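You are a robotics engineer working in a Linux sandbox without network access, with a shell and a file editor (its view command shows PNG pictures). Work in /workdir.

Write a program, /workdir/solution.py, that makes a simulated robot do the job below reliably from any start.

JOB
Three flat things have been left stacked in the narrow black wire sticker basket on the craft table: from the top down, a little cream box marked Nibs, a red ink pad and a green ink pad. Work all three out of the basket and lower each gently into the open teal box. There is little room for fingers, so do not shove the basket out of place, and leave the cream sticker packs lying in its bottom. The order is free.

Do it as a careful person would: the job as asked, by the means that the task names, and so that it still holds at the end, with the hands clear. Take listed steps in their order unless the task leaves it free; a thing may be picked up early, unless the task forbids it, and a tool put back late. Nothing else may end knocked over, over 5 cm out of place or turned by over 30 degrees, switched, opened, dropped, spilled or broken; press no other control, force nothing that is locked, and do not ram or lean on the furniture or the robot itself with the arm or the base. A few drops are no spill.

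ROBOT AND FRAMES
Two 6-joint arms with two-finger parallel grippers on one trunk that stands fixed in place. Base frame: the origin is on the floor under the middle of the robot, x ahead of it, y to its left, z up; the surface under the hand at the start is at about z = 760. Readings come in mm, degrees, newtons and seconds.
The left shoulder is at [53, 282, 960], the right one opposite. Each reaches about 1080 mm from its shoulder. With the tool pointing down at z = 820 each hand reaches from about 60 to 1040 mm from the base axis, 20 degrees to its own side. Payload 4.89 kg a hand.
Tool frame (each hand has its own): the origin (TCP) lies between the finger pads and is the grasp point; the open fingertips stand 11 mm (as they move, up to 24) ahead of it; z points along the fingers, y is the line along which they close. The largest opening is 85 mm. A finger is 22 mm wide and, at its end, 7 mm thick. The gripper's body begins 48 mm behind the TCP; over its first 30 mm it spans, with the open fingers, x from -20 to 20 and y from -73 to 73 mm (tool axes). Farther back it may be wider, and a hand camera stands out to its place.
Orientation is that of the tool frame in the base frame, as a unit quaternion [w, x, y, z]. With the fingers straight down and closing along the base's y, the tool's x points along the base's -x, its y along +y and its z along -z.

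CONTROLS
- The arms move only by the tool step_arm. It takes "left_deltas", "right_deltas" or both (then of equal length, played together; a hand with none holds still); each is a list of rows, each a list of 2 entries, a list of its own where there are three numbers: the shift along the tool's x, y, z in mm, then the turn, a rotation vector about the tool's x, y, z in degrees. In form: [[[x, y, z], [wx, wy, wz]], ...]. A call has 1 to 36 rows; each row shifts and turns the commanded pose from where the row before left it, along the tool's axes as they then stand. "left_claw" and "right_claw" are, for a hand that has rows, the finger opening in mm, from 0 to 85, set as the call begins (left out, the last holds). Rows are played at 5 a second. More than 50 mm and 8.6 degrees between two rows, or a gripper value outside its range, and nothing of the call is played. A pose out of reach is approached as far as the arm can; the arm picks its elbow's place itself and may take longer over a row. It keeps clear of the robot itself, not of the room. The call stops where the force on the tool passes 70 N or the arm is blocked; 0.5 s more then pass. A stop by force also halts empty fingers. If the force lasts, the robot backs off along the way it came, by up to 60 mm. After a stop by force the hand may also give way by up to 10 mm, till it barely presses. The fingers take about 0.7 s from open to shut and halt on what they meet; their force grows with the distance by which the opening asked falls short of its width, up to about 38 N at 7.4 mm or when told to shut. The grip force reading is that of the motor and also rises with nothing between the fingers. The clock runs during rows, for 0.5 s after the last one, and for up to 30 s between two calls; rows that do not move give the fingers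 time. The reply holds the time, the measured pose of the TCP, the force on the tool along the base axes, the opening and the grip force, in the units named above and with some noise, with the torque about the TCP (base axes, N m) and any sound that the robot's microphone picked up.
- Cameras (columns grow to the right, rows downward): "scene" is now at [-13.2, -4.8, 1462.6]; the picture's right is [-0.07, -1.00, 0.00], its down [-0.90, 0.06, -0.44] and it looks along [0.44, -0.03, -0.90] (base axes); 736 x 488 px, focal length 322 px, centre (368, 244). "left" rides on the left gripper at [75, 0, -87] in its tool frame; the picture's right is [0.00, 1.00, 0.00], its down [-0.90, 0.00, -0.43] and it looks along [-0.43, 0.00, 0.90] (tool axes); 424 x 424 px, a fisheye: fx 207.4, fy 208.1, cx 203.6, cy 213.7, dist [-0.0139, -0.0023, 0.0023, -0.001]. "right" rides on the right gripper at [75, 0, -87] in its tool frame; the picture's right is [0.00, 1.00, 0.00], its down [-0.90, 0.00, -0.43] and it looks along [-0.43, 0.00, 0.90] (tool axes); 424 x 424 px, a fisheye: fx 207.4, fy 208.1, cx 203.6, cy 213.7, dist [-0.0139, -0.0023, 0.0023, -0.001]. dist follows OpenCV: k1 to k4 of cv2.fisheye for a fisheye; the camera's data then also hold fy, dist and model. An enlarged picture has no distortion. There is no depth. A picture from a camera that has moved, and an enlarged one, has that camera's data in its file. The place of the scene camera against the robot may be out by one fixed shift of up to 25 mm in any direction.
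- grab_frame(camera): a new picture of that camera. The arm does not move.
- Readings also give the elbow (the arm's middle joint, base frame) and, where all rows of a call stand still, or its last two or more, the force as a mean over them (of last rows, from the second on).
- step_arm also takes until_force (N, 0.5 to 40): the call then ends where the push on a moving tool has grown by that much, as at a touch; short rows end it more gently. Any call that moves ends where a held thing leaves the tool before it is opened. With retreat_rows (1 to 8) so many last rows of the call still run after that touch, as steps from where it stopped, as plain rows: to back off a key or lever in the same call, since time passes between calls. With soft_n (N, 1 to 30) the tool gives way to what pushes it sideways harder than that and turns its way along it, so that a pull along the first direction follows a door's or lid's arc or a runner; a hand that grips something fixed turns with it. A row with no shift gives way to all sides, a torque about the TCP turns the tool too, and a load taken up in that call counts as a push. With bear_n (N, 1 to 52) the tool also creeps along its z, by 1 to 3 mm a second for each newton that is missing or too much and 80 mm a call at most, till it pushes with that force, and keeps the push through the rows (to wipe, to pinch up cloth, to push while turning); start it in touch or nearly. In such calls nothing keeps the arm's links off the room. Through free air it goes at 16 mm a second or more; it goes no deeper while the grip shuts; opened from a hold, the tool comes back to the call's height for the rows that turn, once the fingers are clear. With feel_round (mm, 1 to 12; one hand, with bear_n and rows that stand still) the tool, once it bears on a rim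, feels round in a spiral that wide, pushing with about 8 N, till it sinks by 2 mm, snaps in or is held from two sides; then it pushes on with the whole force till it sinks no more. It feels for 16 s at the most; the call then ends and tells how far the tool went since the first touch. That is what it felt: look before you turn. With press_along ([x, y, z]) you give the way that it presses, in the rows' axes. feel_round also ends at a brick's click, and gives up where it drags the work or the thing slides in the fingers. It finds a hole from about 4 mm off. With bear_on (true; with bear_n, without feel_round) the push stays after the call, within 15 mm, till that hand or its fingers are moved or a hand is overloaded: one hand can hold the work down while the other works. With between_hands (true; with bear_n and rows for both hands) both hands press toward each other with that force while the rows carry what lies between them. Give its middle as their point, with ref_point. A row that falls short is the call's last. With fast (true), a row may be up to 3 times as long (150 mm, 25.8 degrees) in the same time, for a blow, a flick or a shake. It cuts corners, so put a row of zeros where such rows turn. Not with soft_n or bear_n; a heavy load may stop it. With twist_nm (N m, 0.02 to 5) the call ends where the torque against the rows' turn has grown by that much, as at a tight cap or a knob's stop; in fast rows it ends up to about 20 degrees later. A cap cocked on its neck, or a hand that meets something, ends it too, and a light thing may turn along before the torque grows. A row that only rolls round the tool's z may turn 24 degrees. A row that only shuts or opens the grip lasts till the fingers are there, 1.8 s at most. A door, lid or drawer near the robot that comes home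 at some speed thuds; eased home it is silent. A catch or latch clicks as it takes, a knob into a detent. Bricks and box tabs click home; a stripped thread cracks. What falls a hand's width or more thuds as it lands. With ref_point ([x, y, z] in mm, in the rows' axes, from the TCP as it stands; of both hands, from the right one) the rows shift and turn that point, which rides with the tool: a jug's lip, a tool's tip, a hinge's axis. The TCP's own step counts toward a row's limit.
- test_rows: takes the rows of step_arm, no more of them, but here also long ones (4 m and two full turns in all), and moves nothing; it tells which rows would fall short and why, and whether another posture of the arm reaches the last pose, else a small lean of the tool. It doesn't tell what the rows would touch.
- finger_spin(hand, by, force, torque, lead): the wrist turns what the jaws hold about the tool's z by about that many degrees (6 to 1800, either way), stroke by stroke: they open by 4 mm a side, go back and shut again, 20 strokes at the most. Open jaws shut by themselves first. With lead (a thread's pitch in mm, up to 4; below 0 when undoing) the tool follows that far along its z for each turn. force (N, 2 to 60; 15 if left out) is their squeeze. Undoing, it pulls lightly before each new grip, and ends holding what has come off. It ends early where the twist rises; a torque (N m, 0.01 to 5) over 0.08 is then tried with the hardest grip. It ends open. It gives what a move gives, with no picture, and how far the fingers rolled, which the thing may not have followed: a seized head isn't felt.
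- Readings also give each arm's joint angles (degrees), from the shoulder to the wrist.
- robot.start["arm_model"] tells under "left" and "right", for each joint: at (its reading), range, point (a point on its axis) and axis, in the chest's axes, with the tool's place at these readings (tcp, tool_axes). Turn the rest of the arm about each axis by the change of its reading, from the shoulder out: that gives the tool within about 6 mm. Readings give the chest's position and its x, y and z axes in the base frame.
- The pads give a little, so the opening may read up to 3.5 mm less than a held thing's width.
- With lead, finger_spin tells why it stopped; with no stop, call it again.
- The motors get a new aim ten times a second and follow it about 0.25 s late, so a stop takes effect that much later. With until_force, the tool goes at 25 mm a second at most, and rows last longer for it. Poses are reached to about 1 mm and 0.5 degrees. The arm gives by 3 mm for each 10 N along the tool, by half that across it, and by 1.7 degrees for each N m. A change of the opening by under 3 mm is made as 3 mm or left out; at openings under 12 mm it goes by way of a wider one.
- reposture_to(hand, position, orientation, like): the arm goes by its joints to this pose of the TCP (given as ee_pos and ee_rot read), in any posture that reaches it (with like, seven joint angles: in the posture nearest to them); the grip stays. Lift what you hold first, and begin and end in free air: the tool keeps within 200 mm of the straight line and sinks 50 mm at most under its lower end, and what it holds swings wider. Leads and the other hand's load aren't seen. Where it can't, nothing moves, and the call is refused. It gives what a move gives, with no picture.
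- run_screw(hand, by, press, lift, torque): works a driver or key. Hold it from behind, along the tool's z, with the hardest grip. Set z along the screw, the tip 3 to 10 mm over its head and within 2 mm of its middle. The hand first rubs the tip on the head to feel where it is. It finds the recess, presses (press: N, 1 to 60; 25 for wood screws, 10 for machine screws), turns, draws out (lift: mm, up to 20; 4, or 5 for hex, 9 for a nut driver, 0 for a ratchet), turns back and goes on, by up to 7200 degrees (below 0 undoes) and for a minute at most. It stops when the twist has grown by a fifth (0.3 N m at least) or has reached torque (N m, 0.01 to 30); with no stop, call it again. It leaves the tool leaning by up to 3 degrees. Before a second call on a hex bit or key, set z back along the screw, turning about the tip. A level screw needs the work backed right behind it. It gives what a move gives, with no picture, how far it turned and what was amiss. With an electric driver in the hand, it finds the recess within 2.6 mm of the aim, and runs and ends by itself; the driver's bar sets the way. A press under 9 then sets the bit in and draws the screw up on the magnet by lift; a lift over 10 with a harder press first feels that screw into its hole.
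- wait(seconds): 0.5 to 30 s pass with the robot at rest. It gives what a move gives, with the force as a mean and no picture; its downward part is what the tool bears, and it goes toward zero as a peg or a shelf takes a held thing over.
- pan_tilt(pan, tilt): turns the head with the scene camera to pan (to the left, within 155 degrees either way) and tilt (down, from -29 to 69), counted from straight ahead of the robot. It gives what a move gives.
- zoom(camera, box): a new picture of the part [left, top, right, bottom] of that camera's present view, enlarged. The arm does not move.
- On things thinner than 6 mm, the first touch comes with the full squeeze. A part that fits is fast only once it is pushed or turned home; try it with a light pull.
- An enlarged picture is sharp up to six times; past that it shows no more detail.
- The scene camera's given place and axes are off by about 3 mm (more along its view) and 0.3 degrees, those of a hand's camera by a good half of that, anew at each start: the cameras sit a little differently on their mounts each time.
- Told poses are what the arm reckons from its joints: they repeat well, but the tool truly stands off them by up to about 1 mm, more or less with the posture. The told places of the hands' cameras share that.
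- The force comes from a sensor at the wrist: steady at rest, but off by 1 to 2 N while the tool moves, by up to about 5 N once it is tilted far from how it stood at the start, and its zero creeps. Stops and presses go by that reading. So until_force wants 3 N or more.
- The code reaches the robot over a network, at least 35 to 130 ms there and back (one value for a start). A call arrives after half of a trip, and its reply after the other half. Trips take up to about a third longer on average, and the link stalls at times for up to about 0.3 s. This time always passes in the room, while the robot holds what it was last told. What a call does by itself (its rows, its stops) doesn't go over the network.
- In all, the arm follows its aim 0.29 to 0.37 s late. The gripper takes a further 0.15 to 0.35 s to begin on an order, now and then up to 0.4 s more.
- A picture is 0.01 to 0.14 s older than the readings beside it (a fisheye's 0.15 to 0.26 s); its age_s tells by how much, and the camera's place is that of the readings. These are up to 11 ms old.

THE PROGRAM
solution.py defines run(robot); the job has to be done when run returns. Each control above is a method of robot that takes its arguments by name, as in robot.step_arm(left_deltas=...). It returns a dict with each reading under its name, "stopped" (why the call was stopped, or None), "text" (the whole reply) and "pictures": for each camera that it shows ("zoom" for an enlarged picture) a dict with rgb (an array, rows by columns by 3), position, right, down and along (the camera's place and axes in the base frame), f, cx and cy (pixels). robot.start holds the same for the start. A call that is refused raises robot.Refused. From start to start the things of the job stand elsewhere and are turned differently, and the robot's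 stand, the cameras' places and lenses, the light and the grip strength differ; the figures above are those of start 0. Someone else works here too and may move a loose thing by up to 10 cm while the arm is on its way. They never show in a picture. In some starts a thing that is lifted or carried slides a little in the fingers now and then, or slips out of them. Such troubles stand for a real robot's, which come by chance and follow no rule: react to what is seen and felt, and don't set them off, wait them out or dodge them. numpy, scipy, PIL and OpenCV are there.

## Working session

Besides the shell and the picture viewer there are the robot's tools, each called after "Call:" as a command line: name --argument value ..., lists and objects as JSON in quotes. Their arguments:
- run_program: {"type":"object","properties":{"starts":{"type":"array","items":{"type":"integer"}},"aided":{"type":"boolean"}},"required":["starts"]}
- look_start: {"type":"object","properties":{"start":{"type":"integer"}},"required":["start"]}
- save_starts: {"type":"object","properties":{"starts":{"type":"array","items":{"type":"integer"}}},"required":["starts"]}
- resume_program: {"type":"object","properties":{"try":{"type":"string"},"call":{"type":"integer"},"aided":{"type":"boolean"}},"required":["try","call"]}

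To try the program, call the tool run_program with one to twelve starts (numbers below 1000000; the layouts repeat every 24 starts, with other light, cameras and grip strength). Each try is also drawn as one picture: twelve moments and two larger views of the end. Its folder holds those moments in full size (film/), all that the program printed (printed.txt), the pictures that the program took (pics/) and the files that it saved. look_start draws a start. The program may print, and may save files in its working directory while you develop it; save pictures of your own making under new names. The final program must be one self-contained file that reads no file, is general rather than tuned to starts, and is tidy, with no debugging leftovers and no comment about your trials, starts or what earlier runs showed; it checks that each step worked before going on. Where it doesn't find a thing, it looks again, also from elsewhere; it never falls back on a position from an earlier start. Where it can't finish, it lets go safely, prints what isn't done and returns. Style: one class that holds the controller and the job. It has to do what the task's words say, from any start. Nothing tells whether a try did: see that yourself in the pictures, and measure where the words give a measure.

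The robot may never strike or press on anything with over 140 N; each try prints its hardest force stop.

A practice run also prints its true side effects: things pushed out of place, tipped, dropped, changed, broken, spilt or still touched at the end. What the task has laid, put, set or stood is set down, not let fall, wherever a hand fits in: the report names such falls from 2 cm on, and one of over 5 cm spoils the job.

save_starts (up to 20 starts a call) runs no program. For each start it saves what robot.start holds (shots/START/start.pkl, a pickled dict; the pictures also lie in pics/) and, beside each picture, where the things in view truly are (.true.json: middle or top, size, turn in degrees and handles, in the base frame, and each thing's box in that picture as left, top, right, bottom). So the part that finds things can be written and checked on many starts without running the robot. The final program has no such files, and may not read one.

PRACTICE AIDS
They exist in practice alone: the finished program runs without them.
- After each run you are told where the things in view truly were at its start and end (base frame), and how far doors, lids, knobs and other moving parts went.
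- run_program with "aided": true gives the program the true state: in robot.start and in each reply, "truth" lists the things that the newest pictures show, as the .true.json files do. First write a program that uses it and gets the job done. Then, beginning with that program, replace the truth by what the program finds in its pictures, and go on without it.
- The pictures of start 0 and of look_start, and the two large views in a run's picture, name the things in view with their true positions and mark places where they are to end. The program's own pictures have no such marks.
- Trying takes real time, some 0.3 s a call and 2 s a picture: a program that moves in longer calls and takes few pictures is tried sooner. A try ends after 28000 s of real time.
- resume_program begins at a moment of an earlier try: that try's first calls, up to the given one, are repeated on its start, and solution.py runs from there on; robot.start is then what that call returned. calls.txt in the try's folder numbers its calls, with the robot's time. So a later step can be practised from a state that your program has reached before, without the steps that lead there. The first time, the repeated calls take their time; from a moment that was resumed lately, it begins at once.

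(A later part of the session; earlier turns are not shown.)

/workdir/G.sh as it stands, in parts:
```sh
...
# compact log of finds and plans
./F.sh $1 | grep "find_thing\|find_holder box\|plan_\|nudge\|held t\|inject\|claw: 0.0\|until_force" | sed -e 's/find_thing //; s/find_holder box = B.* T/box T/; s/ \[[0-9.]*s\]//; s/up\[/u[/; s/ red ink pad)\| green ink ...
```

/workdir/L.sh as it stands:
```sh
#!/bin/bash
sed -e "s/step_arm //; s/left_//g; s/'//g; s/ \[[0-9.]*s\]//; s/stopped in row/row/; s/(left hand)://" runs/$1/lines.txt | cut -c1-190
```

View /workdir/runs/047_start13/film.png

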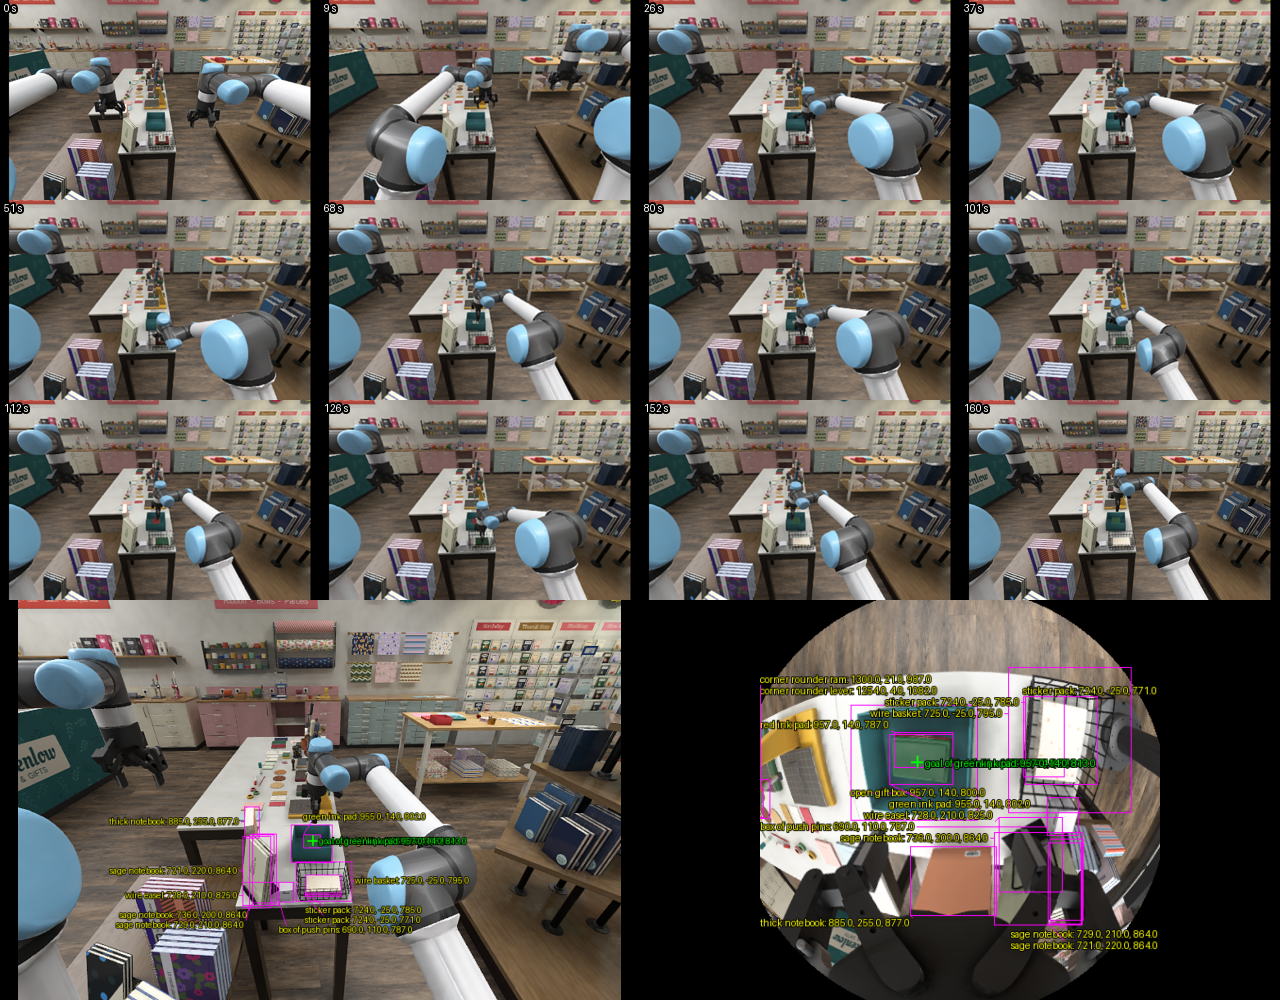

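```bash
cd /workdir && ./L.sh 047_start13 | grep "find_\|plan_\|until_force\|claw: 0.0\|touch" | sed 's/ the force//; s/until_force: /f/; s/ up\[[^]]*\]//; s/ink pad//g' | cut -c1-140
```

```text
   find_holder teal box = B[942.    6.3 800. ] y88.8 t0 T[956, 14, 800] y-91 t0
   find_holder teal box = B[956.2  13.5 800. ] y-1.8 t0 T[956, 14, 800] y-91 t0
   find_holder wire basket = B[748.3 -69.8 794. ] y-0.8 t0 T[725, -25, 795] y180 t0
   find_holder wire basket = B[721.  -24.3 794. ] y89.8 t0 T[725, -25, 795] y180 t0
   find_holder wire basket = B[727.  -24.1 791.2] y89.8 t0 T[725, -25, 795] y180 t0
   find_holder wire basket = B[723.3 -27.8 791.6] y89.7 t0 T[725, -25, 795] y180 t0
   find_thing Nibs box = (B[720.4 -31.  825.5] y89.3 t0 print on the Nibs box) s0.95 T[720, -30, 830] y180 t0
   find_holder wire basket = B[725.5 -25.8 791.4] y89.8 t0 T[725, -25, 795] y180 t0
  40.3 {Rdeltas: 9, f3} -> [718.8, -31.1, 861.9] F[-0.2, 0.2, 1.4] o19.9 g0.1 j70,-70 row 7 (right hand): 
   touch Nibs box = 837.51 
   plan_grip Nibs box = (5.31 G[713.  -30.9 845.3] y179 z[-0.42  0.01  0.91] w50.0 o60.0) 
  49.3 {Rdeltas: 10, f5} -> [712.2, -31.2, 845.7] F[0.8, 0.8, 0.0] o59.9 g0.1 j91,-158  
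  51.2 {Rdeltas: 3, Rclaw: 0.0} -> [712.1, -31.4, 845.7] F[1.0, 0.5, 0.3] o50.1 g28.4 j91,-158   rel[  7.9   1.4 -15.7] tilt0
   plan_rest Nibs box = G[948.2  11.9 789.7] y-170 z[-0.42 -0.07  0.91] w50.0 o59.0 
   find_holder teal box = B[955.3  15.2 801.5] y88.3 t0 T[956, 14, 800] y-91 t0
  58.9 {Rdeltas: 15, f3.5} -> [947.3, 12.7, 787.8] F[1.6, 0.5, 0.9] o50.1 g28.5 j30,-171 row 8 (right hand):  rel[  7.7   3.3 -15.8] tilt0
   find_thing Nibs box = (B[955.7  14.3 772.2] y99.6 t0 print on the Nibs box) s0.95 T[955, 16, 772] y-170 t0
   find_holder teal box = B[956.6  11.7 801.5] y-1.9 t0 T[956, 14, 800] y-91 t0
   find_thing red  = (B[720.2 -31.2 811.1] y89.8 t0 red ) s0.82 T[720, -30, 814] y-90 t0
   find_holder wire basket = B[724.8 -25.4 795.5] y89.9 t0 T[725, -25, 795] y180 t0
  80.0 {Rdeltas: 15, f3} -> [719.9, -31.7, 845.7] F[-0.5, 0.1, 2.0] o19.6 g0.0 j71,-70 row 13 (right hand): the forc 
   touch red  = 821.31 
   plan_grip red  = (6.83 G[720.3   1.3 823.2] y90 z[0.   0.26 0.97] w72.0 o82.0) 
  87.7 {Rdeltas: 13, f5} -> [719.9, 1.2, 823.7] F[-0.5, -0.7, 0.7] o82.3 g0.0 j57,-62  
  90.0 {Rdeltas: 3, Rclaw: 0.0} -> [720.0, 1.3, 823.8] F[-0.5, -0.7, 3.1] o72.0 g28.6 j57,-62   rel[ -1.  -31.3  -9.8] tilt0
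   plan_rest red  = G[923.7  14.3 798.4] y173 z[-0.33 -0.01  0.94] w72.0 o81.0 
   find_holder teal box = B[955.6  14.1 801.5] y88.3 t0 T[956, 14, 800] y-91 t0
  99.0 {Rdeltas: 15, f3.5} -> [923.5, 14.7, 798.3] F[1.4, 0.5, 0.7] o72.0 g28.3 j29,-155 row 8 (right hand):  rel[32.5 -0.7 -7.3] tilt5
   find_thing red  = (B[957.6  12.3 782.1] y174.6 t0 red ) s0.84 T[956, 14, 787] y-5 t0
   find_thing red  = (B[957.4  13.4 781.8] y-5.3 t0 red ) s0.82 T[956, 14, 787] y-5 t0
   find_holder teal box = B[956.1  11.7 801.5] y88.3 t0 T[956, 14, 800] y-91 t0
   find_thing green  = (B[719.5 -31.2 795.6] y90.0 t0 green ) s0.86 T[719, -30, 799] y-90 t0
   find_holder wire basket = B[725.  -25.9 795.5] y89.9 t0 T[725, -25, 795] y180 t0
 126.3 {Rdeltas: 20, f3} -> [720.1, -31.0, 831.1] F[-0.4, 0.0, 1.7] o19.9 g0.2 j71,-70 row 18 (right hand): the forc 
   touch green  = 806.71 
   plan_grip green  = (3.1 G[719.5   1.7 809.8] y90 z[-0.    0.26  0.97] w72.0 o76.0) 
 134.6 {Rdeltas: 16, f5} -> [719.1, 2.2, 810.1] F[-0.4, -0.3, 0.9] o75.9 g0.0 j58,-62  
 136.9 {Rdeltas: 3, Rclaw: 0.0} -> [719.0, 2.3, 810.4] F[-0.3, -0.5, 1.2] o72.0 g28.6 j58,-62   rel[  0.  -32.3 -11.4] tilt0
   plan_rest green  = G[922.2  14.3 810.5] y173 z[-0.33 -0.01  0.94] w72.0 o81.0 
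   find_holder teal box = B[959.8  14.2 801.5] y-1.8 t0 T[956, 14, 800] y-91 t0
 145.8 {Rdeltas: 15, f3.5} -> [921.2, 15.1, 815.2] F[1.2, 0.4, 0.7] o72.0 g28.9 j30,-154 row 7 (right hand):  rel[33.8 -1.1 -8.2] tilt5
   find_thing green  = (B[956.6  13.7 797.5] y174.5 t0 green ) s0.84 T[955, 14, 802] y-5 t0
   find_thing green  = (B[956.7  13.9 797.3] y-5.3 t0 green ) s0.83 T[955, 14, 802] y-5 t0
   find_holder teal box = B[956.   11.5 801.5] y88.3 t0 T[957, 14, 800] y-91 t0
```

```bash
cd /workdir && cp job.py job_v5.py && awk 'length>120 {print NR": "$0}' job.py
```

```text
555:         hand = min(SIDE, key=lambda hand: abs((basket.centre - self.shoulder(hand)) @ self.arm_normal(hand, box.centre)))
744:         frames = (self.extended(block.centre, self.bench @ self.turn(yaw)) for yaw in sorted(range(-150, 181, 30), key=abs))
745:         feelers = [Grip(block.centre + np.abs(frame[2]) @ (11, FEELER / 2 + 7, self.tip_reach(FEELER)) * UP, frame, 0, FEELER)
```

Call:
run_program --starts '[37,61,85,109,133,157,44,45]' --aided true

```text
start 37: the program ran to its end; ended at 166 s after 113 calls; force stops 0; side effects: none; picture: runs/048_start37/film.png
truly, at the start (base frame, mm): tin of nibs middle [720.0, -30.0, 830.0], turned 180.0 degrees; open gift box middle [956.0, 14.0, 800.0], turned -91.0 degrees; red ink pad middle [720.0, -30.0, 814.0], turned -90.0 degrees; green ink pad middle [720.0, -30.0, 799.0], turned -90.0 degrees; sage notebook middle [721.0, 220.0, 864.0], turned -142.0 degrees; sage notebook middle [729.0, 210.0, 864.0], turned -142.0 degrees; sage notebook middle [736.0, 200.0, 864.0], turned -142.0 degrees; wire easel middle [728.0, 210.0, 825.0], turned -142.0 degrees; box of push pins middle [690.0, 110.0, 787.0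], turned -175.0 degrees; thick notebook middle [885.0, 255.0, 877.0], turned -170.0 degrees; wire basket middle [725.0, -25.0, 795.0], turned 180.0 degrees; sticker pack middle [725.0, -25.0, 785.0], turned -180.0 degrees; sticker pack middle [725.0, -25.0, 771.0], turned 178.0 degrees; floral planner middle [552.0, 403.0, 650.0], turned -96.0 degrees; floral planner middle [533.0, 405.0, 650.0], turned -96.0 degrees
truly, at the end (base frame, mm): tin of nibs middle [957.0, 12.0, 772.0], turned -170.0 degrees; open gift box middle [957.0, 14.0, 800.0], turned -91.0 degrees; red ink pad middle [956.0, 13.0, 787.0], turned -5.0 degrees; green ink pad middle [956.0, 14.0, 802.0], turned -5.0 degrees; wire basket middle [725.0, -25.0, 795.0], turned -180.0 degrees; sticker pack middle [725.0, -28.0, 785.0], turned -179.0 degrees; sage notebook middle [736.0, 200.0, 864.0], turned -142.0 degrees; sticker pack middle [725.0, -28.0, 771.0], turned 178.0 degrees; thick notebook middle [885.0, 255.0, 877.0], turned -170.0 degrees; sage notebook middle [729.0, 210.0, 864.0], turned -142.0 degrees; sage notebook middle [721.0, 220.0, 864.0], turned -142.0 degrees; box of push pins middle [690.0, 110.0, 787.0], turned -175.0 degrees; wire easel middle [728.0, 210.0, 825.0], turned -142.0 degrees; corner rounder lever middle [1254.0, 4.0, 1082.0], turned to -0.0 degrees (shut 0.0, open 82.0); corner rounder ram middle [1300.0, 21.0, 987.0], slid to -0.0 (shut 0.0, open 70.0)
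truly, parts that move: corner rounder lever turns from 0 (shut) to 82 (open) degrees: -0 at the start, -0 to -0 on the way, -0 at the end; corner rounder die slides from 0 (shut) to 34 (open) mm: -0 at the start, -0 to -0 on the way, -0 at the end; corner rounder ram slides from 0 (shut) to 70 (open) mm: -0 at the start, -0 to -0 on the way, -0 at the end
All three things lie in the teal box.
t 165.6 | t | r | g

start 61: the program ran to its end; ended at 193 s after 122 calls; force stops 0; side effects: none; picture: runs/048_start61/film.png
truly, at the start (base frame, mm): tin of nibs middle [720.0, -30.0, 830.0], turned 180.0 degrees; open gift box middle [956.0, 14.0, 800.0], turned -91.0 degrees; red ink pad middle [720.0, -30.0, 814.0], turned -90.0 degrees; green ink pad middle [720.0, -30.0, 799.0], turned -90.0 degrees; sage notebook middle [721.0, 220.0, 864.0], turned -142.0 degrees; sage notebook middle [729.0, 210.0, 864.0], turned -142.0 degrees; sage notebook middle [736.0, 200.0, 864.0], turned -142.0 degrees; box of push pins middle [690.0, 110.0, 787.0], turned -175.0 degrees; wire basket middle [725.0, -25.0, 795.0], turned 180.0 degrees; sticker pack middle [725.0, -25.0, 785.0], turned -180.0 degrees; wire easel middle [728.0, 210.0, 825.0], turned -142.0 degrees; sticker pack middle [725.0, -25.0, 771.0], turned 178.0 degrees; thick notebook middle [885.0, 255.0, 877.0], turned -170.0 degrees
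truly, at the end (base frame, mm): tin of nibs middle [958.0, 13.0, 772.0], turned -170.0 degrees; open gift box middle [956.0, 14.0, 800.0], turned -91.0 degrees; red ink pad middle [954.0, 14.0, 787.0], turned -170.0 degrees; green ink pad middle [954.0, 13.0, 802.0], turned -6.0 degrees; wire basket middle [725.0, -25.0, 795.0], turned -180.0 degrees; sticker pack middle [724.0, -24.0, 785.0], turned -179.0 degrees; sticker pack middle [724.0, -24.0, 771.0], turned 178.0 degrees; sage notebook middle [736.0, 200.0, 864.0], turned -142.0 degrees; thick notebook middle [885.0, 255.0, 877.0], turned -170.0 degrees; sage notebook middle [729.0, 210.0, 864.0], turned -142.0 degrees; sage notebook middle [721.0, 220.0, 864.0], turned -142.0 degrees; box of push pins middle [690.0, 110.0, 787.0], turned -175.0 degrees; wire easel middle [728.0, 210.0, 825.0], turned -142.0 degrees; corner rounder lever middle [1254.0, 4.0, 1082.0], turned to -0.0 degrees (shut 0.0, open 82.0); corner rounder ram middle [1300.0, 21.0, 987.0], slid to -0.0 (shut 0.0, open 70.0)
truly, parts that move: corner rounder lever turns from 0 (shut) to 82 (open) degrees: -0 at the start, -0 to -0 on the way, -0 at the end; corner rounder ram slides from 0 (shut) to 70 (open) mm: -0 at the start, -0 to -0 on the way, -0 at the end; corner rounder die slides from 0 (shut) to 34 (open) mm: -0 at the start, -0 to -0 on the way, -0 at the end
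red ink pad: it slipped from the fingers; looking again
All three things lie in the teal box.
t 192.7 | t | r LEFT@[719.   2. 877.] | r slide5@872 | g

start 85: the program ran to its end; ended at 163 s after 113 calls; force stops 0; side effects: none; picture: runs/048_start85/film.png
truly, at the start (base frame, mm): tin of nibs middle [720.0, -30.0, 830.0], turned -180.0 degrees; open gift box middle [956.0, 14.0, 800.0], turned -91.0 degrees; red ink pad middle [720.0, -30.0, 814.0], turned -90.0 degrees; green ink pad middle [720.0, -30.0, 799.0], turned -90.0 degrees; sage notebook middle [721.0, 220.0, 864.0], turned -142.0 degrees; sage notebook middle [729.0, 210.0, 864.0], turned -142.0 degrees; sage notebook middle [736.0, 200.0, 864.0], turned -142.0 degrees; box of push pins middle [690.0, 110.0, 787.0], turned -175.0 degrees; wire easel middle [728.0, 211.0, 825.0], turned -142.0 degrees; wire basket middle [725.0, -25.0, 795.0], turned -180.0 degrees; sticker pack middle [725.0, -25.0, 785.0], turned -180.0 degrees; sticker pack middle [725.0, -25.0, 771.0], turned 178.0 degrees; thick notebook middle [885.0, 255.0, 877.0], turned -170.0 degrees
truly, at the end (base frame, mm): tin of nibs middle [957.0, 16.0, 772.0], turned -170.0 degrees; open gift box middle [957.0, 14.0, 800.0], turned -91.0 degrees; red ink pad middle [954.0, 14.0, 787.0], turned -5.0 degrees; green ink pad middle [958.0, 15.0, 802.0], turned -5.0 degrees; wire basket middle [725.0, -25.0, 795.0], turned 180.0 degrees; sticker pack middle [726.0, -21.0, 785.0], turned -180.0 degrees; sage notebook middle [736.0, 200.0, 864.0], turned -142.0 degrees; sticker pack middle [726.0, -21.0, 771.0], turned 178.0 degrees; thick notebook middle [885.0, 255.0, 877.0], turned -170.0 degrees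; sage notebook middle [729.0, 210.0, 864.0], turned -142.0 degrees; sage notebook middle [721.0, 220.0, 864.0], turned -142.0 degrees; box of push pins middle [690.0, 110.0, 787.0], turned -175.0 degrees; wire easel middle [728.0, 211.0, 825.0], turned -142.0 degrees; corner rounder lever middle [1254.0, 4.0, 1082.0], turned to -0.0 degrees (shut 0.0, open 82.0); corner rounder ram middle [1300.0, 22.0, 987.0], slid to -0.0 (shut 0.0, open 70.0)
truly, parts that move: corner rounder lever turns from 0 (shut) to 82 (open) degrees: -0 at the start, -0 to -0 on the way, -0 at the end; corner rounder ram slides from 0 (shut) to 70 (open) mm: -0 at the start, -0 to -0 on the way, -0 at the end; corner rounder die slides from 0 (shut) to 34 (open) mm: -0 at the start, -0 to -0 on the way, -0 at the end
All three things lie in the teal box.
t 163.0 | t | r | g

start 109: the program ran to its end; ended at 166 s after 114 calls; force stops 0; side effects: none; picture: runs/048_start109/film.png
truly, at the start (base frame, mm): tin of nibs middle [720.0, -30.0, 830.0], turned 180.0 degrees; open gift box middle [956.0, 14.0, 800.0], turned -91.0 degrees; red ink pad middle [720.0, -30.0, 814.0], turned -90.0 degrees; green ink pad middle [720.0, -30.0, 799.0], turned -90.0 degrees; sage notebook middle [721.0, 220.0, 864.0], turned -142.0 degrees; sage notebook middle [729.0, 210.0, 864.0], turned -142.0 degrees; sage notebook middle [736.0, 200.0, 864.0], turned -142.0 degrees; box of push pins middle [690.0, 110.0, 787.0], turned -175.0 degrees; wire easel middle [728.0, 210.0, 825.0], turned -142.0 degrees; wire basket middle [725.0, -25.0, 795.0], turned 180.0 degrees; sticker pack middle [725.0, -25.0, 785.0], turned -180.0 degrees; sticker pack middle [725.0,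 -25.0, 771.0], turned 178.0 degrees
truly, at the end (base frame, mm): tin of nibs middle [958.0, 13.0, 772.0], turned -171.0 degrees; open gift box middle [958.0, 14.0, 800.0], turned -91.0 degrees; red ink pad middle [958.0, 17.0, 787.0], turned -4.0 degrees; green ink pad middle [958.0, 16.0, 802.0], turned -6.0 degrees; wire basket middle [725.0, -25.0, 795.0], turned 180.0 degrees; sticker pack middle [725.0, -27.0, 785.0], turned -179.0 degrees; sage notebook middle [736.0, 200.0, 864.0], turned -142.0 degrees; sticker pack middle [724.0, -27.0, 771.0], turned 178.0 degrees; thick notebook middle [885.0, 255.0, 877.0], turned -170.0 degrees; sage notebook middle [729.0, 210.0, 864.0], turned -142.0 degrees; sage notebook middle [721.0, 220.0, 864.0], turned -142.0 degrees; box of push pins middle [690.0, 110.0, 787.0], turned -175.0 degrees; wire easel middle [728.0, 210.0, 825.0], turned -142.0 degrees; corner rounder lever middle [1254.0, 4.0, 1082.0], turned to -0.0 degrees (shut 0.0, open 82.0); corner rounder ram middle [1300.0, 21.0, 987.0], slid to -0.0 (shut 0.0, open 70.0); corner rounder die middle [1300.0, 22.0, 872.0], slid to -0.0 (shut 0.0, open 34.0)
truly, parts that move: corner rounder lever turns from 0 (shut) to 82 (open) degrees: -0 at the start, -0 to -0 on the way, -0 at the end; corner rounder die slides from 0 (shut) to 34 (open) mm: -0 at the start, -0 to -0 on the way, -0 at the end; corner rounder ram slides from 0 (shut) to 70 (open) mm: -0 at the start, -0 to -0 on the way, -0 at the end
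All three things lie in the teal box.
t 166.4 | t | r | g

start 133: the program ran to its end; ended at 281 s after 172 calls; force stops 0; side effects: none; picture: runs/048_start133/film.png
truly, at the start (base frame, mm): tin of nibs middle [720.0, -30.0, 830.0], turned 180.0 degrees; open gift box middle [956.0, 14.0, 800.0], turned -91.0 degrees; red ink pad middle [720.0, -30.0, 814.0], turned -90.0 degrees; green ink pad middle [720.0, -30.0, 799.0], turned -90.0 degrees; sage notebook middle [721.0, 220.0, 864.0], turned -142.0 degrees; sage notebook middle [729.0, 210.0, 864.0], turned -142.0 degrees; sage notebook middle [736.0, 200.0, 864.0], turned -142.0 degrees; wire easel middle [728.0, 210.0, 825.0], turned -142.0 degrees; thick notebook middle [885.0, 255.0, 877.0], turned -170.0 degrees; box of push pins middle [690.0, 110.0, 787.0], turned -175.0 degrees; wire basket middle [725.0, -25.0, 795.0], turned 180.0 degrees; sticker pack middle [725.0, -25.0, 785.0], turned -180.0 degrees; sticker pack middle [725.0, -25.0, 771.0], turned 178.0 degrees
truly, at the end (base frame, mm): tin of nibs middle [963.0, 12.0, 772.0], turned -169.0 degrees; open gift box middle [960.0, 15.0, 800.0], turned -91.0 degrees; red ink pad middle [958.0, 11.0, 787.0], turned 177.0 degrees; green ink pad middle [968.0, 15.0, 802.0], turned -5.0 degrees; wire basket middle [724.0, -25.0, 795.0], turned 179.0 degrees; sticker pack middle [723.0, -23.0, 785.0], turned -180.0 degrees; sage notebook middle [736.0, 200.0, 864.0], turned -142.0 degrees; sticker pack middle [724.0, -23.0, 771.0], turned 177.0 degrees; thick notebook middle [885.0, 255.0, 877.0], turned -170.0 degrees; sage notebook middle [729.0, 210.0, 864.0], turned -142.0 degrees; sage notebook middle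 [721.0, 220.0, 864.0], turned -142.0 degrees; box of push pins middle [690.0, 110.0, 787.0], turned -175.0 degrees; wire easel middle [728.0, 210.0, 825.0], turned -142.0 degrees; corner rounder lever middle [1254.0, 4.0, 1082.0], turned to -0.0 degrees (shut 0.0, open 82.0); corner rounder ram middle [1300.0, 21.0, 987.0], slid to -0.0 (shut 0.0, open 70.0)
truly, parts that move: corner rounder lever turns from 0 (shut) to 82 (open) degrees: -0 at the start, -0 to -0 on the way, -0 at the end; corner rounder die slides from 0 (shut) to 34 (open) mm: -0 at the start, -0 to -0 on the way, -0 at the end; corner rounder ram slides from 0 (shut) to 70 (open) mm: -0 at the start, -0 to -0 on the way, -0 at the end
red ink pad: it slipped from the fingers; looking again
red ink pad: it slipped from the fingers; looking again
green ink pad: it slipped from the fingers; looking again
green ink pad: it slipped from the fingers; looking again
All three things lie in the teal box.
t 280.6 | t | r LEFT@[720.   3. 878.] | r LEFT@[716. -34. 881.] | r slide2@878 | g LEFT@[716. -62. 879.] | g LEFT@[699. -57. 891.] | g slide24@893

start 157: the program ran to its end; ended at 158 s after 110 calls; force stops 0; side effects: none; picture: runs/048_start157/film.png
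truly, at the start (base frame, mm): tin of nibs middle [720.0, -30.0, 830.0], turned 180.0 degrees; open gift box middle [956.0, 14.0, 800.0], turned -91.0 degrees; red ink pad middle [720.0, -30.0, 814.0], turned -90.0 degrees; green ink pad middle [720.0, -30.0, 799.0], turned -90.0 degrees; sage notebook middle [721.0, 220.0, 864.0], turned -142.0 degrees; sage notebook middle [729.0, 210.0, 864.0], turned -142.0 degrees; sage notebook middle [736.0, 200.0, 864.0], turned -142.0 degrees; box of push pins middle [690.0, 110.0, 787.0], turned -175.0 degrees; wire easel middle [728.0, 210.0, 825.0], turned -142.0 degrees; wire basket middle [725.0, -25.0, 795.0], turned 180.0 degrees; sticker pack middle [725.0, -25.0, 785.0], turned -180.0 degrees; thick notebook middle [885.0, 255.0, 877.0], turned -170.0 degrees
truly, at the end (base frame, mm): tin of nibs middle [958.0, 15.0, 772.0], turned -170.0 degrees; open gift box middle [957.0, 14.0, 800.0], turned -91.0 degrees; red ink pad middle [960.0, 17.0, 787.0], turned -4.0 degrees; green ink pad middle [955.0, 12.0, 802.0], turned -6.0 degrees; wire basket middle [725.0, -25.0, 795.0], turned 180.0 degrees; sticker pack middle [726.0, -25.0, 785.0], turned -180.0 degrees; sticker pack middle [725.0, -25.0, 771.0], turned 177.0 degrees; sage notebook middle [736.0, 200.0, 864.0], turned -142.0 degrees; thick notebook middle [885.0, 255.0, 877.0], turned -170.0 degrees; sage notebook middle [729.0, 210.0, 864.0], turned -142.0 degrees; sage notebook middle [721.0, 220.0, 864.0], turned -142.0 degrees; box of push pins middle [690.0, 110.0, 787.0], turned -175.0 degrees; wire easel middle [728.0, 210.0, 825.0], turned -142.0 degrees; corner rounder lever middle [1254.0, 4.0, 1082.0], turned to -0.0 degrees (shut 0.0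, open 82.0); corner rounder ram middle [1300.0, 21.0, 987.0], slid to -0.0 (shut 0.0, open 70.0)
truly, parts that move: corner rounder lever turns from 0 (shut) to 82 (open) degrees: -0 at the start, -0 to -0 on the way, -0 at the end; corner rounder die slides from 0 (shut) to 34 (open) mm: -0 at the start, -0 to -0 on the way, -0 at the end; corner rounder ram slides from 0 (shut) to 70 (open) mm: -0 at the start, -0 to -0 on the way, -0 at the end
All three things lie in the teal box.
t 157.5 | t | r | g

start 44: the program ran to its end; ended at 140 s after 95 calls; force stops 0; side effects: none; picture: runs/048_start44/film.png
truly, at the start (base frame, mm): tin of nibs middle [417.0, 106.0, 830.0], turned 135.0 degrees; open gift box middle [709.0, -93.0, 800.0], turned -158.0 degrees; red ink pad middle [417.0, 106.0, 814.0], turned -135.0 degrees; green ink pad middle [417.0, 106.0, 799.0], turned -135.0 degrees; sage notebook middle [592.0, 257.0, 864.0], turned 173.0 degrees; sage notebook middle [593.0, 270.0, 864.0], turned 173.0 degrees; sage notebook middle [595.0, 282.0, 864.0], turned 173.0 degrees; corner rounder lever middle [819.0, -247.0, 1082.0], turned to -0.0 degrees (shut 0.0, open 82.0); thick notebook middle [735.0, 191.0, 877.0], turned 145.0 degrees; box of push pins middle [495.0, 226.0, 787.0], turned 140.0 degrees; wire easel middle [593.0, 270.0, 825.0], turned 173.0 degrees; corner rounder ram middle [864.0, -267.0, 987.0], slid to -0.0 (shut 0.0, open 70.0); wire basket middle [424.0, 106.0, 795.0], turned 135.0 degrees; sticker pack middle [424.0, 106.0, 785.0], turned 135.0 degrees; corner rounder die middle [865.0, -267.0, 872.0], slid to -0.0 (shut 0.0, open 34.0); sticker pack middle [424.0, 106.0, 771.0], turned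 133.0 degrees
truly, at the end (base frame, mm): tin of nibs middle [710.0, -93.0, 772.0], turned 55.0 degrees; open gift box middle [709.0, -93.0, 800.0], turned -158.0 degrees; red ink pad middle [710.0, -94.0, 787.0], turned 145.0 degrees; green ink pad middle [710.0, -94.0, 802.0], turned 145.0 degrees; corner rounder lever middle [819.0, -247.0, 1082.0], turned to -0.0 degrees (shut 0.0, open 82.0); thick notebook middle [735.0, 191.0, 877.0], turned 145.0 degrees; corner rounder ram middle [864.0, -267.0, 987.0], slid to -0.0 (shut 0.0, open 70.0); corner rounder die middle [865.0, -267.0, 872.0], slid to -0.0 (shut 0.0, open 34.0); sage notebook middle [592.0, 257.0, 864.0], turned 173.0 degrees; corner rounder middle [862.0, -269.0, 869.0], turned 135.0 degrees; sage notebook middle [593.0, 270.0, 864.0], turned 173.0 degrees; wire basket middle [424.0, 106.0, 795.0], turned 135.0 degrees; sticker pack middle [423.0, 107.0, 785.0], turned 135.0 degrees; sage notebook middle [595.0, 282.0, 864.0], turned 173.0 degrees; eyelet setter lever middle [975.0, -417.0, 1068.0], turned to -0.0 degrees (shut 0.0, open 82.0); sticker pack middle [423.0, 107.0, 771.0], turned 133.0 degrees
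truly, parts that move: corner rounder lever turns from 0 (shut) to 82 (open) degrees: -0 at the start, -0 to -0 on the way, -0 at the end; corner rounder ram slides from 0 (shut) to 70 (open) mm: -0 at the start, -0 to -0 on the way, -0 at the end; corner rounder die slides from 0 (shut) to 34 (open) mm: -0 at the start, -0 to -0 on the way, -0 at the end; eyelet setter lever turns from 0 (shut) to 82 (open) degrees: -0 at the start, -0 to -0 on the way, -0 at the end; eyelet setter die slides from 0 (shut) to 34 (open) mm: -0 at the start, -0 to -0 on the way, -0 at the end; eyelet setter ram slides from 0 (shut) to 70 (open) mm: -0 at the start, -0 to -0 on the way, -0 at the end
All three things lie in the teal box.
t 139.9 | t | r | g

start 45: the program ran to its end; ended at 172 s after 116 calls; force stops 0; side effects: none; picture: runs/048_start45/film.png
truly, at the start (base frame, mm): tin of nibs middle [417.0, 106.0, 830.0], turned 135.0 degrees; open gift box middle [678.0, -74.0, 800.0], turned 6.0 degrees; red ink pad middle [417.0, 106.0, 814.0], turned -135.0 degrees; green ink pad middle [417.0, 106.0, 799.0], turned -135.0 degrees; sage notebook middle [592.0, 257.0, 864.0], turned 173.0 degrees; sage notebook middle [593.0, 270.0, 864.0], turned 173.0 degrees; sage notebook middle [595.0, 282.0, 864.0], turned 173.0 degrees; thick notebook middle [735.0, 191.0, 877.0], turned 145.0 degrees; corner rounder lever middle [819.0, -247.0, 1082.0], turned to -0.0 degrees (shut 0.0, open 82.0); box of push pins middle [495.0, 226.0, 787.0], turned 140.0 degrees; wire easel middle [593.0, 270.0, 825.0], turned 173.0 degrees; corner rounder ram middle [864.0, -267.0, 987.0], slid to -0.0 (shut 0.0, open 70.0); wire basket middle [424.0, 106.0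, 795.0], turned 135.0 degrees; sticker pack middle [424.0, 106.0, 785.0], turned 135.0 degrees; sticker pack middle [424.0, 106.0, 771.0], turned 133.0 degrees; corner rounder die middle [865.0, -267.0, 872.0], slid to -0.0 (shut 0.0, open 34.0)
truly, at the end (base frame, mm): tin of nibs middle [679.0, -78.0, 772.0], turned 54.0 degrees; open gift box middle [679.0, -75.0, 800.0], turned 6.0 degrees; red ink pad middle [680.0, -77.0, 787.0], turned 145.0 degrees; green ink pad middle [675.0, -75.0, 802.0], turned -36.0 degrees; thick notebook middle [735.0, 191.0, 877.0], turned 145.0 degrees; corner rounder lever middle [819.0, -247.0, 1082.0], turned to -0.0 degrees (shut 0.0, open 82.0); sage notebook middle [592.0, 257.0, 864.0], turned 173.0 degrees; corner rounder ram middle [864.0, -267.0, 987.0], slid to -0.0 (shut 0.0, open 70.0); wire basket middle [423.0, 108.0, 795.0], turned 135.0 degrees; sage notebook middle [593.0, 270.0, 864.0], turned 173.0 degrees; sticker pack middle [421.0, 109.0, 785.0], turned 135.0 degrees; sage notebook middle [595.0, 282.0, 864.0], turned 173.0 degrees; sticker pack middle [421.0, 109.0, 771.0], turned 133.0 degrees; corner rounder die middle [865.0, -267.0, 872.0], slid to -0.0 (shut 0.0, open 34.0); box of push pins middle [495.0, 226.0, 787.0], turned 140.0 degrees; eyelet setter lever middle [975.0, -417.0, 1068.0], turned to -0.0 degrees (shut 0.0, open 82.0)
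truly, parts that move: corner rounder lever turns from 0 (shut) to 82 (open) degrees: -0 at the start, -0 to -0 on the way, -0 at the end; corner rounder ram slides from 0 (shut) to 70 (open) mm: -0 at the start, -0 to -0 on the way, -0 at the end; corner rounder die slides from 0 (shut) to 34 (open) mm: -0 at the start, -0 to -0 on the way, -0 at the end; eyelet setter lever turns from 0 (shut) to 82 (open) degrees: -0 at the start, -0 to -0 on the way, -0 at the end
green ink pad: it slipped from the fingers; looking again
All three things lie in the teal box.
t 171.6 | t slide11@878 | r slide10@876 | g LEFT@[554.  11. 880.] | g slide8@891
```

```bash
cd /workdir && wc -l job.py && awk 'length>120{print FILENAME": "FNR": "length}' job.py && sed -n 1,330p job.py
```

```text
948 job.py
job.py: 555: 121
job.py: 744: 124
job.py: 745: 126
"""Work the Nibs box and two ink pads out of the wire basket and lower them into the teal box.

Lengths are in mm and angles in degrees, in the base frame. One hand does the job. A hand's "frame" has its z
from the fingertips to the wrist, its y along the travel of the jaws and the hand camera on its -x side.
"""
from collections import namedtuple
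from contextlib import suppress
from itertools import product
from operator import itemgetter

import cv2
import numpy as np
from scipy.ndimage import binary_fill_holes
from scipy.optimize import minimize
from scipy.spatial.transform import Rotation

Block = namedtuple("Block", "centre axes size")
Grip = namedtuple("Grip", "spot frame width opening depth", defaults=(0,))

NIBS, RED, GREEN, BOX, BASKET = "Nibs box", "red ink pad", "green ink pad", "teal box", "wire basket"
PRINT = "print on the Nibs box"
THINGS = (NIBS, RED, GREEN)
SIZE = {NIBS: (50, 70, 16), PRINT: (50, 70, 16), RED: (100, 72, 15), GREEN: (100, 72, 15),
        BOX: (170, 170, 80), BASKET: (193, 133, 68)}
PAD_ROUNDING = (1, 1, 1.5)  # how far a pad's visible outline lies inside its bounding block
WALL = {BOX: (1.5, 0), BASKET: (0, 10)}  # inset of the wall's middle at the rim, and taper to the foot
BASKET_CELLS = (8, 5)  # meshes along a long and a short side
ON_ANY_SIDE = ((0, 0, 0), (0, 90, 0), (90, 0, 0))
BOX_FLOOR, STICKER_PILE = 4, 34
TABLE = 760
HUE = {RED: (358, 14, 0.28), GREEN: (138, 24, 0.14), BOX: (186, 19, 0.22)}  # hue, spread, least saturation
ENOUGH = {PRINT: 0.73, NIBS: 0.45, RED: 0.4, GREEN: 0.4, BOX: 0.4, BASKET: 0.05}  # least score of a true match
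HALF_HIDDEN = 0.6  # the share of it that is asked where the hand or its load is in the way

# The print on the Nibs box, in cells of 2 mm.
LABEL = (
    " ...    .  ## .#+              ",
    " +##   +#. ++ .#+              ",
    " +##+  +#.    .#+ ..     ..    ",
    " +###  +#. ## .##+##+  .####.  ",
    " +#.#+ +#. ## .##. +#. #+  ++  ",
    " +# +#.+#. ## .##  .#+ ##+.    ",
    " +#  #++#. ##  #+  .#+ .####+  ",
    " +#  .###. ##  ##  .#+    .##  ",
    " +#   ###. ##  ##. +#. #+  +#  ",
    " .+   .##. ##  ##+##+  +####.  ",
    "                  ..     ..    ",
    "                               ",
    "                               ",
    "                         . .   ",
    "   .+#..                 +.+   ",
    "     +  + + +++.+. +.+++ +.+   ",
    "     +  + +.+  +.+ +++.# +.+   ",
    "     +  + +.+  + ++.+... +.+   ",
    "     +  +.+.+  + ++ .+.+ +.+   ",
    "     .   .            .        ",
    "                               ",
    "                               ",
)

# The fingertips' reach ahead of the TCP by opening; a finger's thickness and half its breadth by height above its tip.
TIP_REACH = ((0, 20.5, 40.5, 50.5, 60.5, 72.4, 76.4, 80.5, 85.3), (24.1, 24.4, 22.7, 21, 18.8, 15.7, 14.3, 12.8, 11))
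THICKNESS = ((3, 33, 40, 48), (8, 13, 20, 31))
BREADTH = ((28, 40, 95, 115), (11, 20, 20, 38))
WIDE_OPEN, FEELER = 85, 20

# The left arm (the right one is its mirror image): its first axis from the chest, the usable length of upper arm and
# forearm, and how far the wrist lies ahead of the forearm's end, inside the arm's plane and behind the TCP.
SHOULDER, ARM_LENGTH = (60, 420, 0), 810
WRIST_AHEAD, WRIST_INSIDE, WRIST_BEHIND = 100, 134, 242
SIDE = {"left": 1, "right": -1}
MOST_ROLL, MOST_LEAN = 172, 40
REACH_PER_DEGREE = 4  # what leaning the hand outward gains
ON_EDGE = 68  # the tilt from which a thing stays standing when it is let go
DRAWING_LEAN = {BOX: 30, BASKET: 12}
LOOK_HEIGHT, TRAVEL_HEIGHT, PARKING_HEIGHT = TABLE + 170, TABLE + 340, TABLE + 490
UP = np.array([0.0, 0.0, 1.0])
TO_TOOL = np.array([-1, 1, -1])
SCORE, HOPELESS = itemgetter(0), -20


class Unpacker:
    """Finds the things in the cameras' pictures and moves them one by one, top first."""

    def __init__(self, robot):
        self.robot = robot
        self.state = robot.start
        self.chest = np.array(robot.start["chest position"], float)
        self.hand = "right"
        self.aim = None
        self.bench = np.eye(3)
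        self.camera_shift = np.zeros(3)
        self.table = TABLE
        self.seen = {}
        self.packed = []
        self.bumps = []
        self.grip = None

    # ---------------------------------------------------------------- geometry

    @staticmethod
    def spin(vector):
        return Rotation.from_rotvec(vector, degrees=True).as_matrix()

    def turn(self, yaw):
        return self.spin(yaw * UP)

    @staticmethod
    def heading(direction):
        return np.degrees(np.arctan2(direction[1], direction[0]))

    @staticmethod
    def slant(axes):
        """The smallest turn, as a rotation vector, that would bring the third axis plumb."""
        axis = np.cross(axes[:, 2] * np.copysign(1, axes[2, 2]), UP)
        return axis / (np.linalg.norm(axis) + 1e-9) * np.degrees(np.arccos(min(abs(axes[2, 2]), 1)))

    def tilt(self, axes):
        return np.linalg.norm(self.slant(axes))

    @staticmethod
    def top(block):
        return block.centre[2] + np.abs(block.axes[2]) @ block.size / 2

    def bottom(self, block):
        return 2 * block.centre[2] - self.top(block)

    @staticmethod
    def at(spot, height):
        return np.array([spot[0], spot[1], height], float)

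    @staticmethod
    def beyond(block, points):
        """How far points lie outside a block, along each of its axes."""
        return np.abs((points - block.centre) @ block.axes) - block.size / 2

    @staticmethod
    def fill(block):
        """Points all through a block."""
        return (np.indices((11, 11, 2)).reshape(3, -1).T / (10, 10, 1) - 0.5) * block.size @ block.axes.T + block.centre

    @staticmethod
    def tip_reach(opening):
        return np.interp(opening, *TIP_REACH)

    def inside(self, name, holder):
        return bool(np.all(self.beyond(self.seen[holder], self.seen[name].centre) < 0))

    def set_table(self, height):
        self.table = height
        for name in WALL:
            self.seen[name] = self.standing(self.seen[name])

    def standing(self, block):
        return block._replace(centre=self.at(block.centre, self.table + block.size[2] / 2))

    def skyline(self, without=None):
        return max(self.top(block) for name, block in self.seen.items() if name != without)

    def confine(self, spot, near, far, ends):
        """The nearest spot on the stretch of table that holds the basket and the box, widened by these margins."""
        centres = [self.seen[name].centre @ self.bench for name in WALL]
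        low, high = np.min(centres, axis=0) - (near, ends, np.inf), np.max(centres, axis=0) + (far, ends, np.inf)
        return self.bench @ np.clip(spot @ self.bench, low, high)

    @staticmethod
    def in_line(spot, frame, height):
        """Where a hand that points at a spot is at this height."""
        return spot + frame[:, 2] * (height - spot[2]) / frame[2, 2]

    # ------------------------------------------------------------------- reach

    def shoulder(self, hand):
        return self.chest + np.multiply(SHOULDER, (1, SIDE[hand], 1))

    def arm_normal(self, hand, wrist):
        """The leftward normal of the upright plane in which an arm lies when its wrist is at a point."""
        x, y, _ = wrist - self.shoulder(hand)
        bearing = np.arctan2(y, x) + SIDE[hand] * np.arcsin(min(WRIST_INSIDE / np.hypot(x, y), 1))
        return np.array([-np.sin(bearing), np.cos(bearing), 0])

    def posture(self, position, frame):
        """The distance from shoulder to forearm's end and the wrist's roll, with the working hand at this pose."""
        wrist = position + WRIST_BEHIND * frame[:, 2]
        normal = self.arm_normal(self.hand, wrist)
        ahead = np.cross(normal, frame[:, 2])
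        end = wrist + SIDE[self.hand] * WRIST_INSIDE * normal - WRIST_AHEAD * ahead / np.linalg.norm(ahead)
        return np.linalg.norm(end - self.shoulder(self.hand)), -self.heading(ahead @ frame)

    def reaches(self, spot, frame, height=LOOK_HEIGHT):
        """Whether the hand can have this frame at a height over a spot, and so also anywhere below."""
        length, roll = self.posture(self.at(spot, height), frame)
        return length < ARM_LENGTH and abs(roll) < MOST_ROLL

    def leanings(self, spot, frame):
        """A frame with its fingers leant ever farther away from the shoulder, which lengthens the arm's reach."""
        axis = self.turn(self.heading(spot - self.shoulder(self.hand)))[:, 1]
        return (self.spin(-lean * axis) @ frame for lean in range(0, MOST_LEAN + 1, 5))

    def extended(self, spot, frame, height=LOOK_HEIGHT):
        """The frame, leant outward as little as lets the hand be at a height over a spot, or None."""
        return next((leant for leant in self.leanings(spot, frame) if self.reaches(spot, leant, height)), None)

    # ------------------------------------------------------------------ motion

    def pose(self):
        """Position and frame of the hand: those last commanded, unless it was halted on its way there."""
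        return self.aim or self.reading()

    def reading(self):
        w, x, y, z = self.sensed("ee_rot")
        return np.array(self.sensed("ee_pos"), float), Rotation.from_quat([x, y, z, w]).as_matrix() * TO_TOOL

    def sensed(self, name):
        return self.state[f"{self.hand}_{name}"]

    def rows(self, start, frame, goal, goal_frame, step):
        """Rows from one pose to another. A wide turn goes by way of straight ahead, so as not to wind up the wrist."""
        turn = self.posture(goal, goal_frame)[1] - self.posture(start, frame)[1]
        if abs(turn) > 130:
            halfway = (start + goal) / 2, self.turn(turn / 2) @ frame
            return self.rows(start, frame, *halfway, step) + self.rows(*halfway, goal, goal_frame, step)
        spin = Rotation.from_matrix(frame.T @ goal_frame).as_rotvec(degrees=True)
        distance = np.linalg.norm(goal - start)
        rolling = distance + np.linalg.norm(spin[:2]) < 1e-3
        count = int(max(distance / step, np.linalg.norm(spin) / (20 if rolling else 8))) + 1
        shifts = [(goal - start) @ frame @ self.spin(spin * row / count) for row in range(count)]
        return [np.round(np.array([shift, spin]) * TO_TOOL / count, 3).tolist() for shift in shifts]

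    def play(self, stops, claw=None, **options):
        """Take the hand through (position, frame, mm a row) stops. Returns why it was halted, or None."""
        pose, rows = self.pose(), []
        for position, frame, step in stops:
            rows += self.rows(*pose, position, frame, step)
            pose = position, frame
        if claw is not None:
            options[self.hand + "_claw"] = float(claw)
        self.aim = None
        for first in range(0, len(rows), 36):
            self.state = self.robot.step_arm(**{self.hand + "_deltas": rows[first:first + 36]}, **options)
            if self.state["stopped"]:
                return self.state["stopped"]
        position, frame = self.reading()
        if np.linalg.norm(position - pose[0]) < 4 and np.abs(frame - pose[1]).max() < 0.05:
            self.aim = pose
        return None

    def move(self, goal, frame=None, claw=None):
        """Move through free air, and make sure that the hand got there."""
        frame = self.pose()[1] if frame is None else frame
        for _ in range(2):
            halted = self.play([(goal, frame, 40)], claw=claw)
            if halted:
                raise RuntimeError(halted)
            if self.aim:
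                return
        raise RuntimeError("the hand does not get to where it should go")

    def rise(self, height):
        position, frame = self.pose()
        if position[2] < height - 3:
            self.move(self.at(position, height), self.extended(position, frame, height))

    def hover(self, spot, height, frame):
        """Hold the open hand over a spot or, where that is too far, short of the spot and pointing at it."""
        self.rise(min(height, LOOK_HEIGHT))
        for leant in self.leanings(spot, frame):
            position = self.in_line(self.at(spot, self.table), leant, height)
            if self.reaches(position, leant, height):
                return self.move(position, leant, WIDE_OPEN)
        raise RuntimeError("the place is out of reach")

    def change_hands(self, hand):
        """Take the hand that was in use up and aside, out of the other arm's way and the head's view."""
        self.rise(PARKING_HEIGHT)
        self.move(self.at((650, 450 * SIDE[self.hand]), PARKING_HEIGHT), np.eye(3))
        self.hand, self.aim = hand, None

    def creep(self, goal, force, step=5):
        """Go slowly toward a point. Returns whether the hand met something on the way."""
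        return bool(self.play([(goal, self.pose()[1], step)], until_force=force))

    def set_opening(self, opening):
        still = [[[0, 0, 0], [0, 0, 0]]] * 3
        self.state = self.robot.step_arm(**{self.hand + "_deltas": still, self.hand + "_claw": float(opening)})

    def holding(self):
        """Whether the thing is between the fingers; a slack grip is given time to close on it or on nothing."""
        if self.sensed("grip_force") < 10:
            self.state = self.robot.wait(seconds=1)
        return abs(self.sensed("opening") - self.grip.width) < 4

    # ------------------------------------------------------------------ vision

    def picture(self):
        pic = dict(self.robot.grab_frame(camera=self.hand)["pictures"][self.hand])
        pic["position"] = pic["position"] + self.reading()[1] @ self.camera_shift
        return pic

    @staticmethod
    def sample(pic, image, points):
        """The image's values where the picture shows these points."""
        rays = points - pic["position"]
        x, y, z = rays @ pic["right"], rays @ pic["down"], rays @ pic["along"]
        if pic.get("model") == "fisheye":
            radius = np.hypot(x, y) + 1e-9
            angle = np.arctan2(radius, z)
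            scale = angle * np.polyval([*pic["dist"][::-1], 1], angle * angle) / radius
        else:
            scale = 1 / np.maximum(z, 1e-3)
        cols, rows = pic["cx"] + pic["f"] * x * scale, pic["cy"] + pic.get("fy", pic["f"]) * y * scale
        return cv2.remap(image, *(np.atleast_2d(c).astype(np.float32) for c in (cols, rows)), cv2.INTER_LINEAR)

    @staticmethod
    def likeness(rgb, name):
        """Per pixel, how much it has the thing's colour or, for print and wire, is a thin dark line."""
        high, low = rgb.max(2), rgb.min(2)
        if name in (PRINT, BASKET):
            ground = cv2.morphologyEx(high, cv2.MORPH_CLOSE, np.ones((15, 15), np.uint8))
            return (ground - high) / (ground + 20)
        white = rgb[(high > np.percentile(high, 75)) & (high < 252) & (low > 0.8 * high)]
        white = np.median(white, axis=0) if len(white) > 100 else np.full(3, 200, np.float32)
        rgb = cv2.GaussianBlur(rgb, (0, 0), 0.6) * white.mean() / white
        hue, saturation, value = cv2.split(cv2.cvtColor(rgb, cv2.COLOR_RGB2HSV))
        if name == NIBS:
            yellow = ((rgb[..., 0] + rgb[..., 1]) / 2 - rgb[..., 2]) / (value + 1)
            cream = np.clip((yellow - 0.008) / 0.02, 0, 1) * (saturation < 0.11) * (value > 0.35 * white.mean())
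            teal = Unpacker.likeness(rgb, BOX) & (saturation > 0.3)
            return np.maximum(cream, binary_fill_holes(teal) & (saturation < 0.25) & (value > 0.25 * white.mean()))
        middle, spread, least = HUE[name]
```

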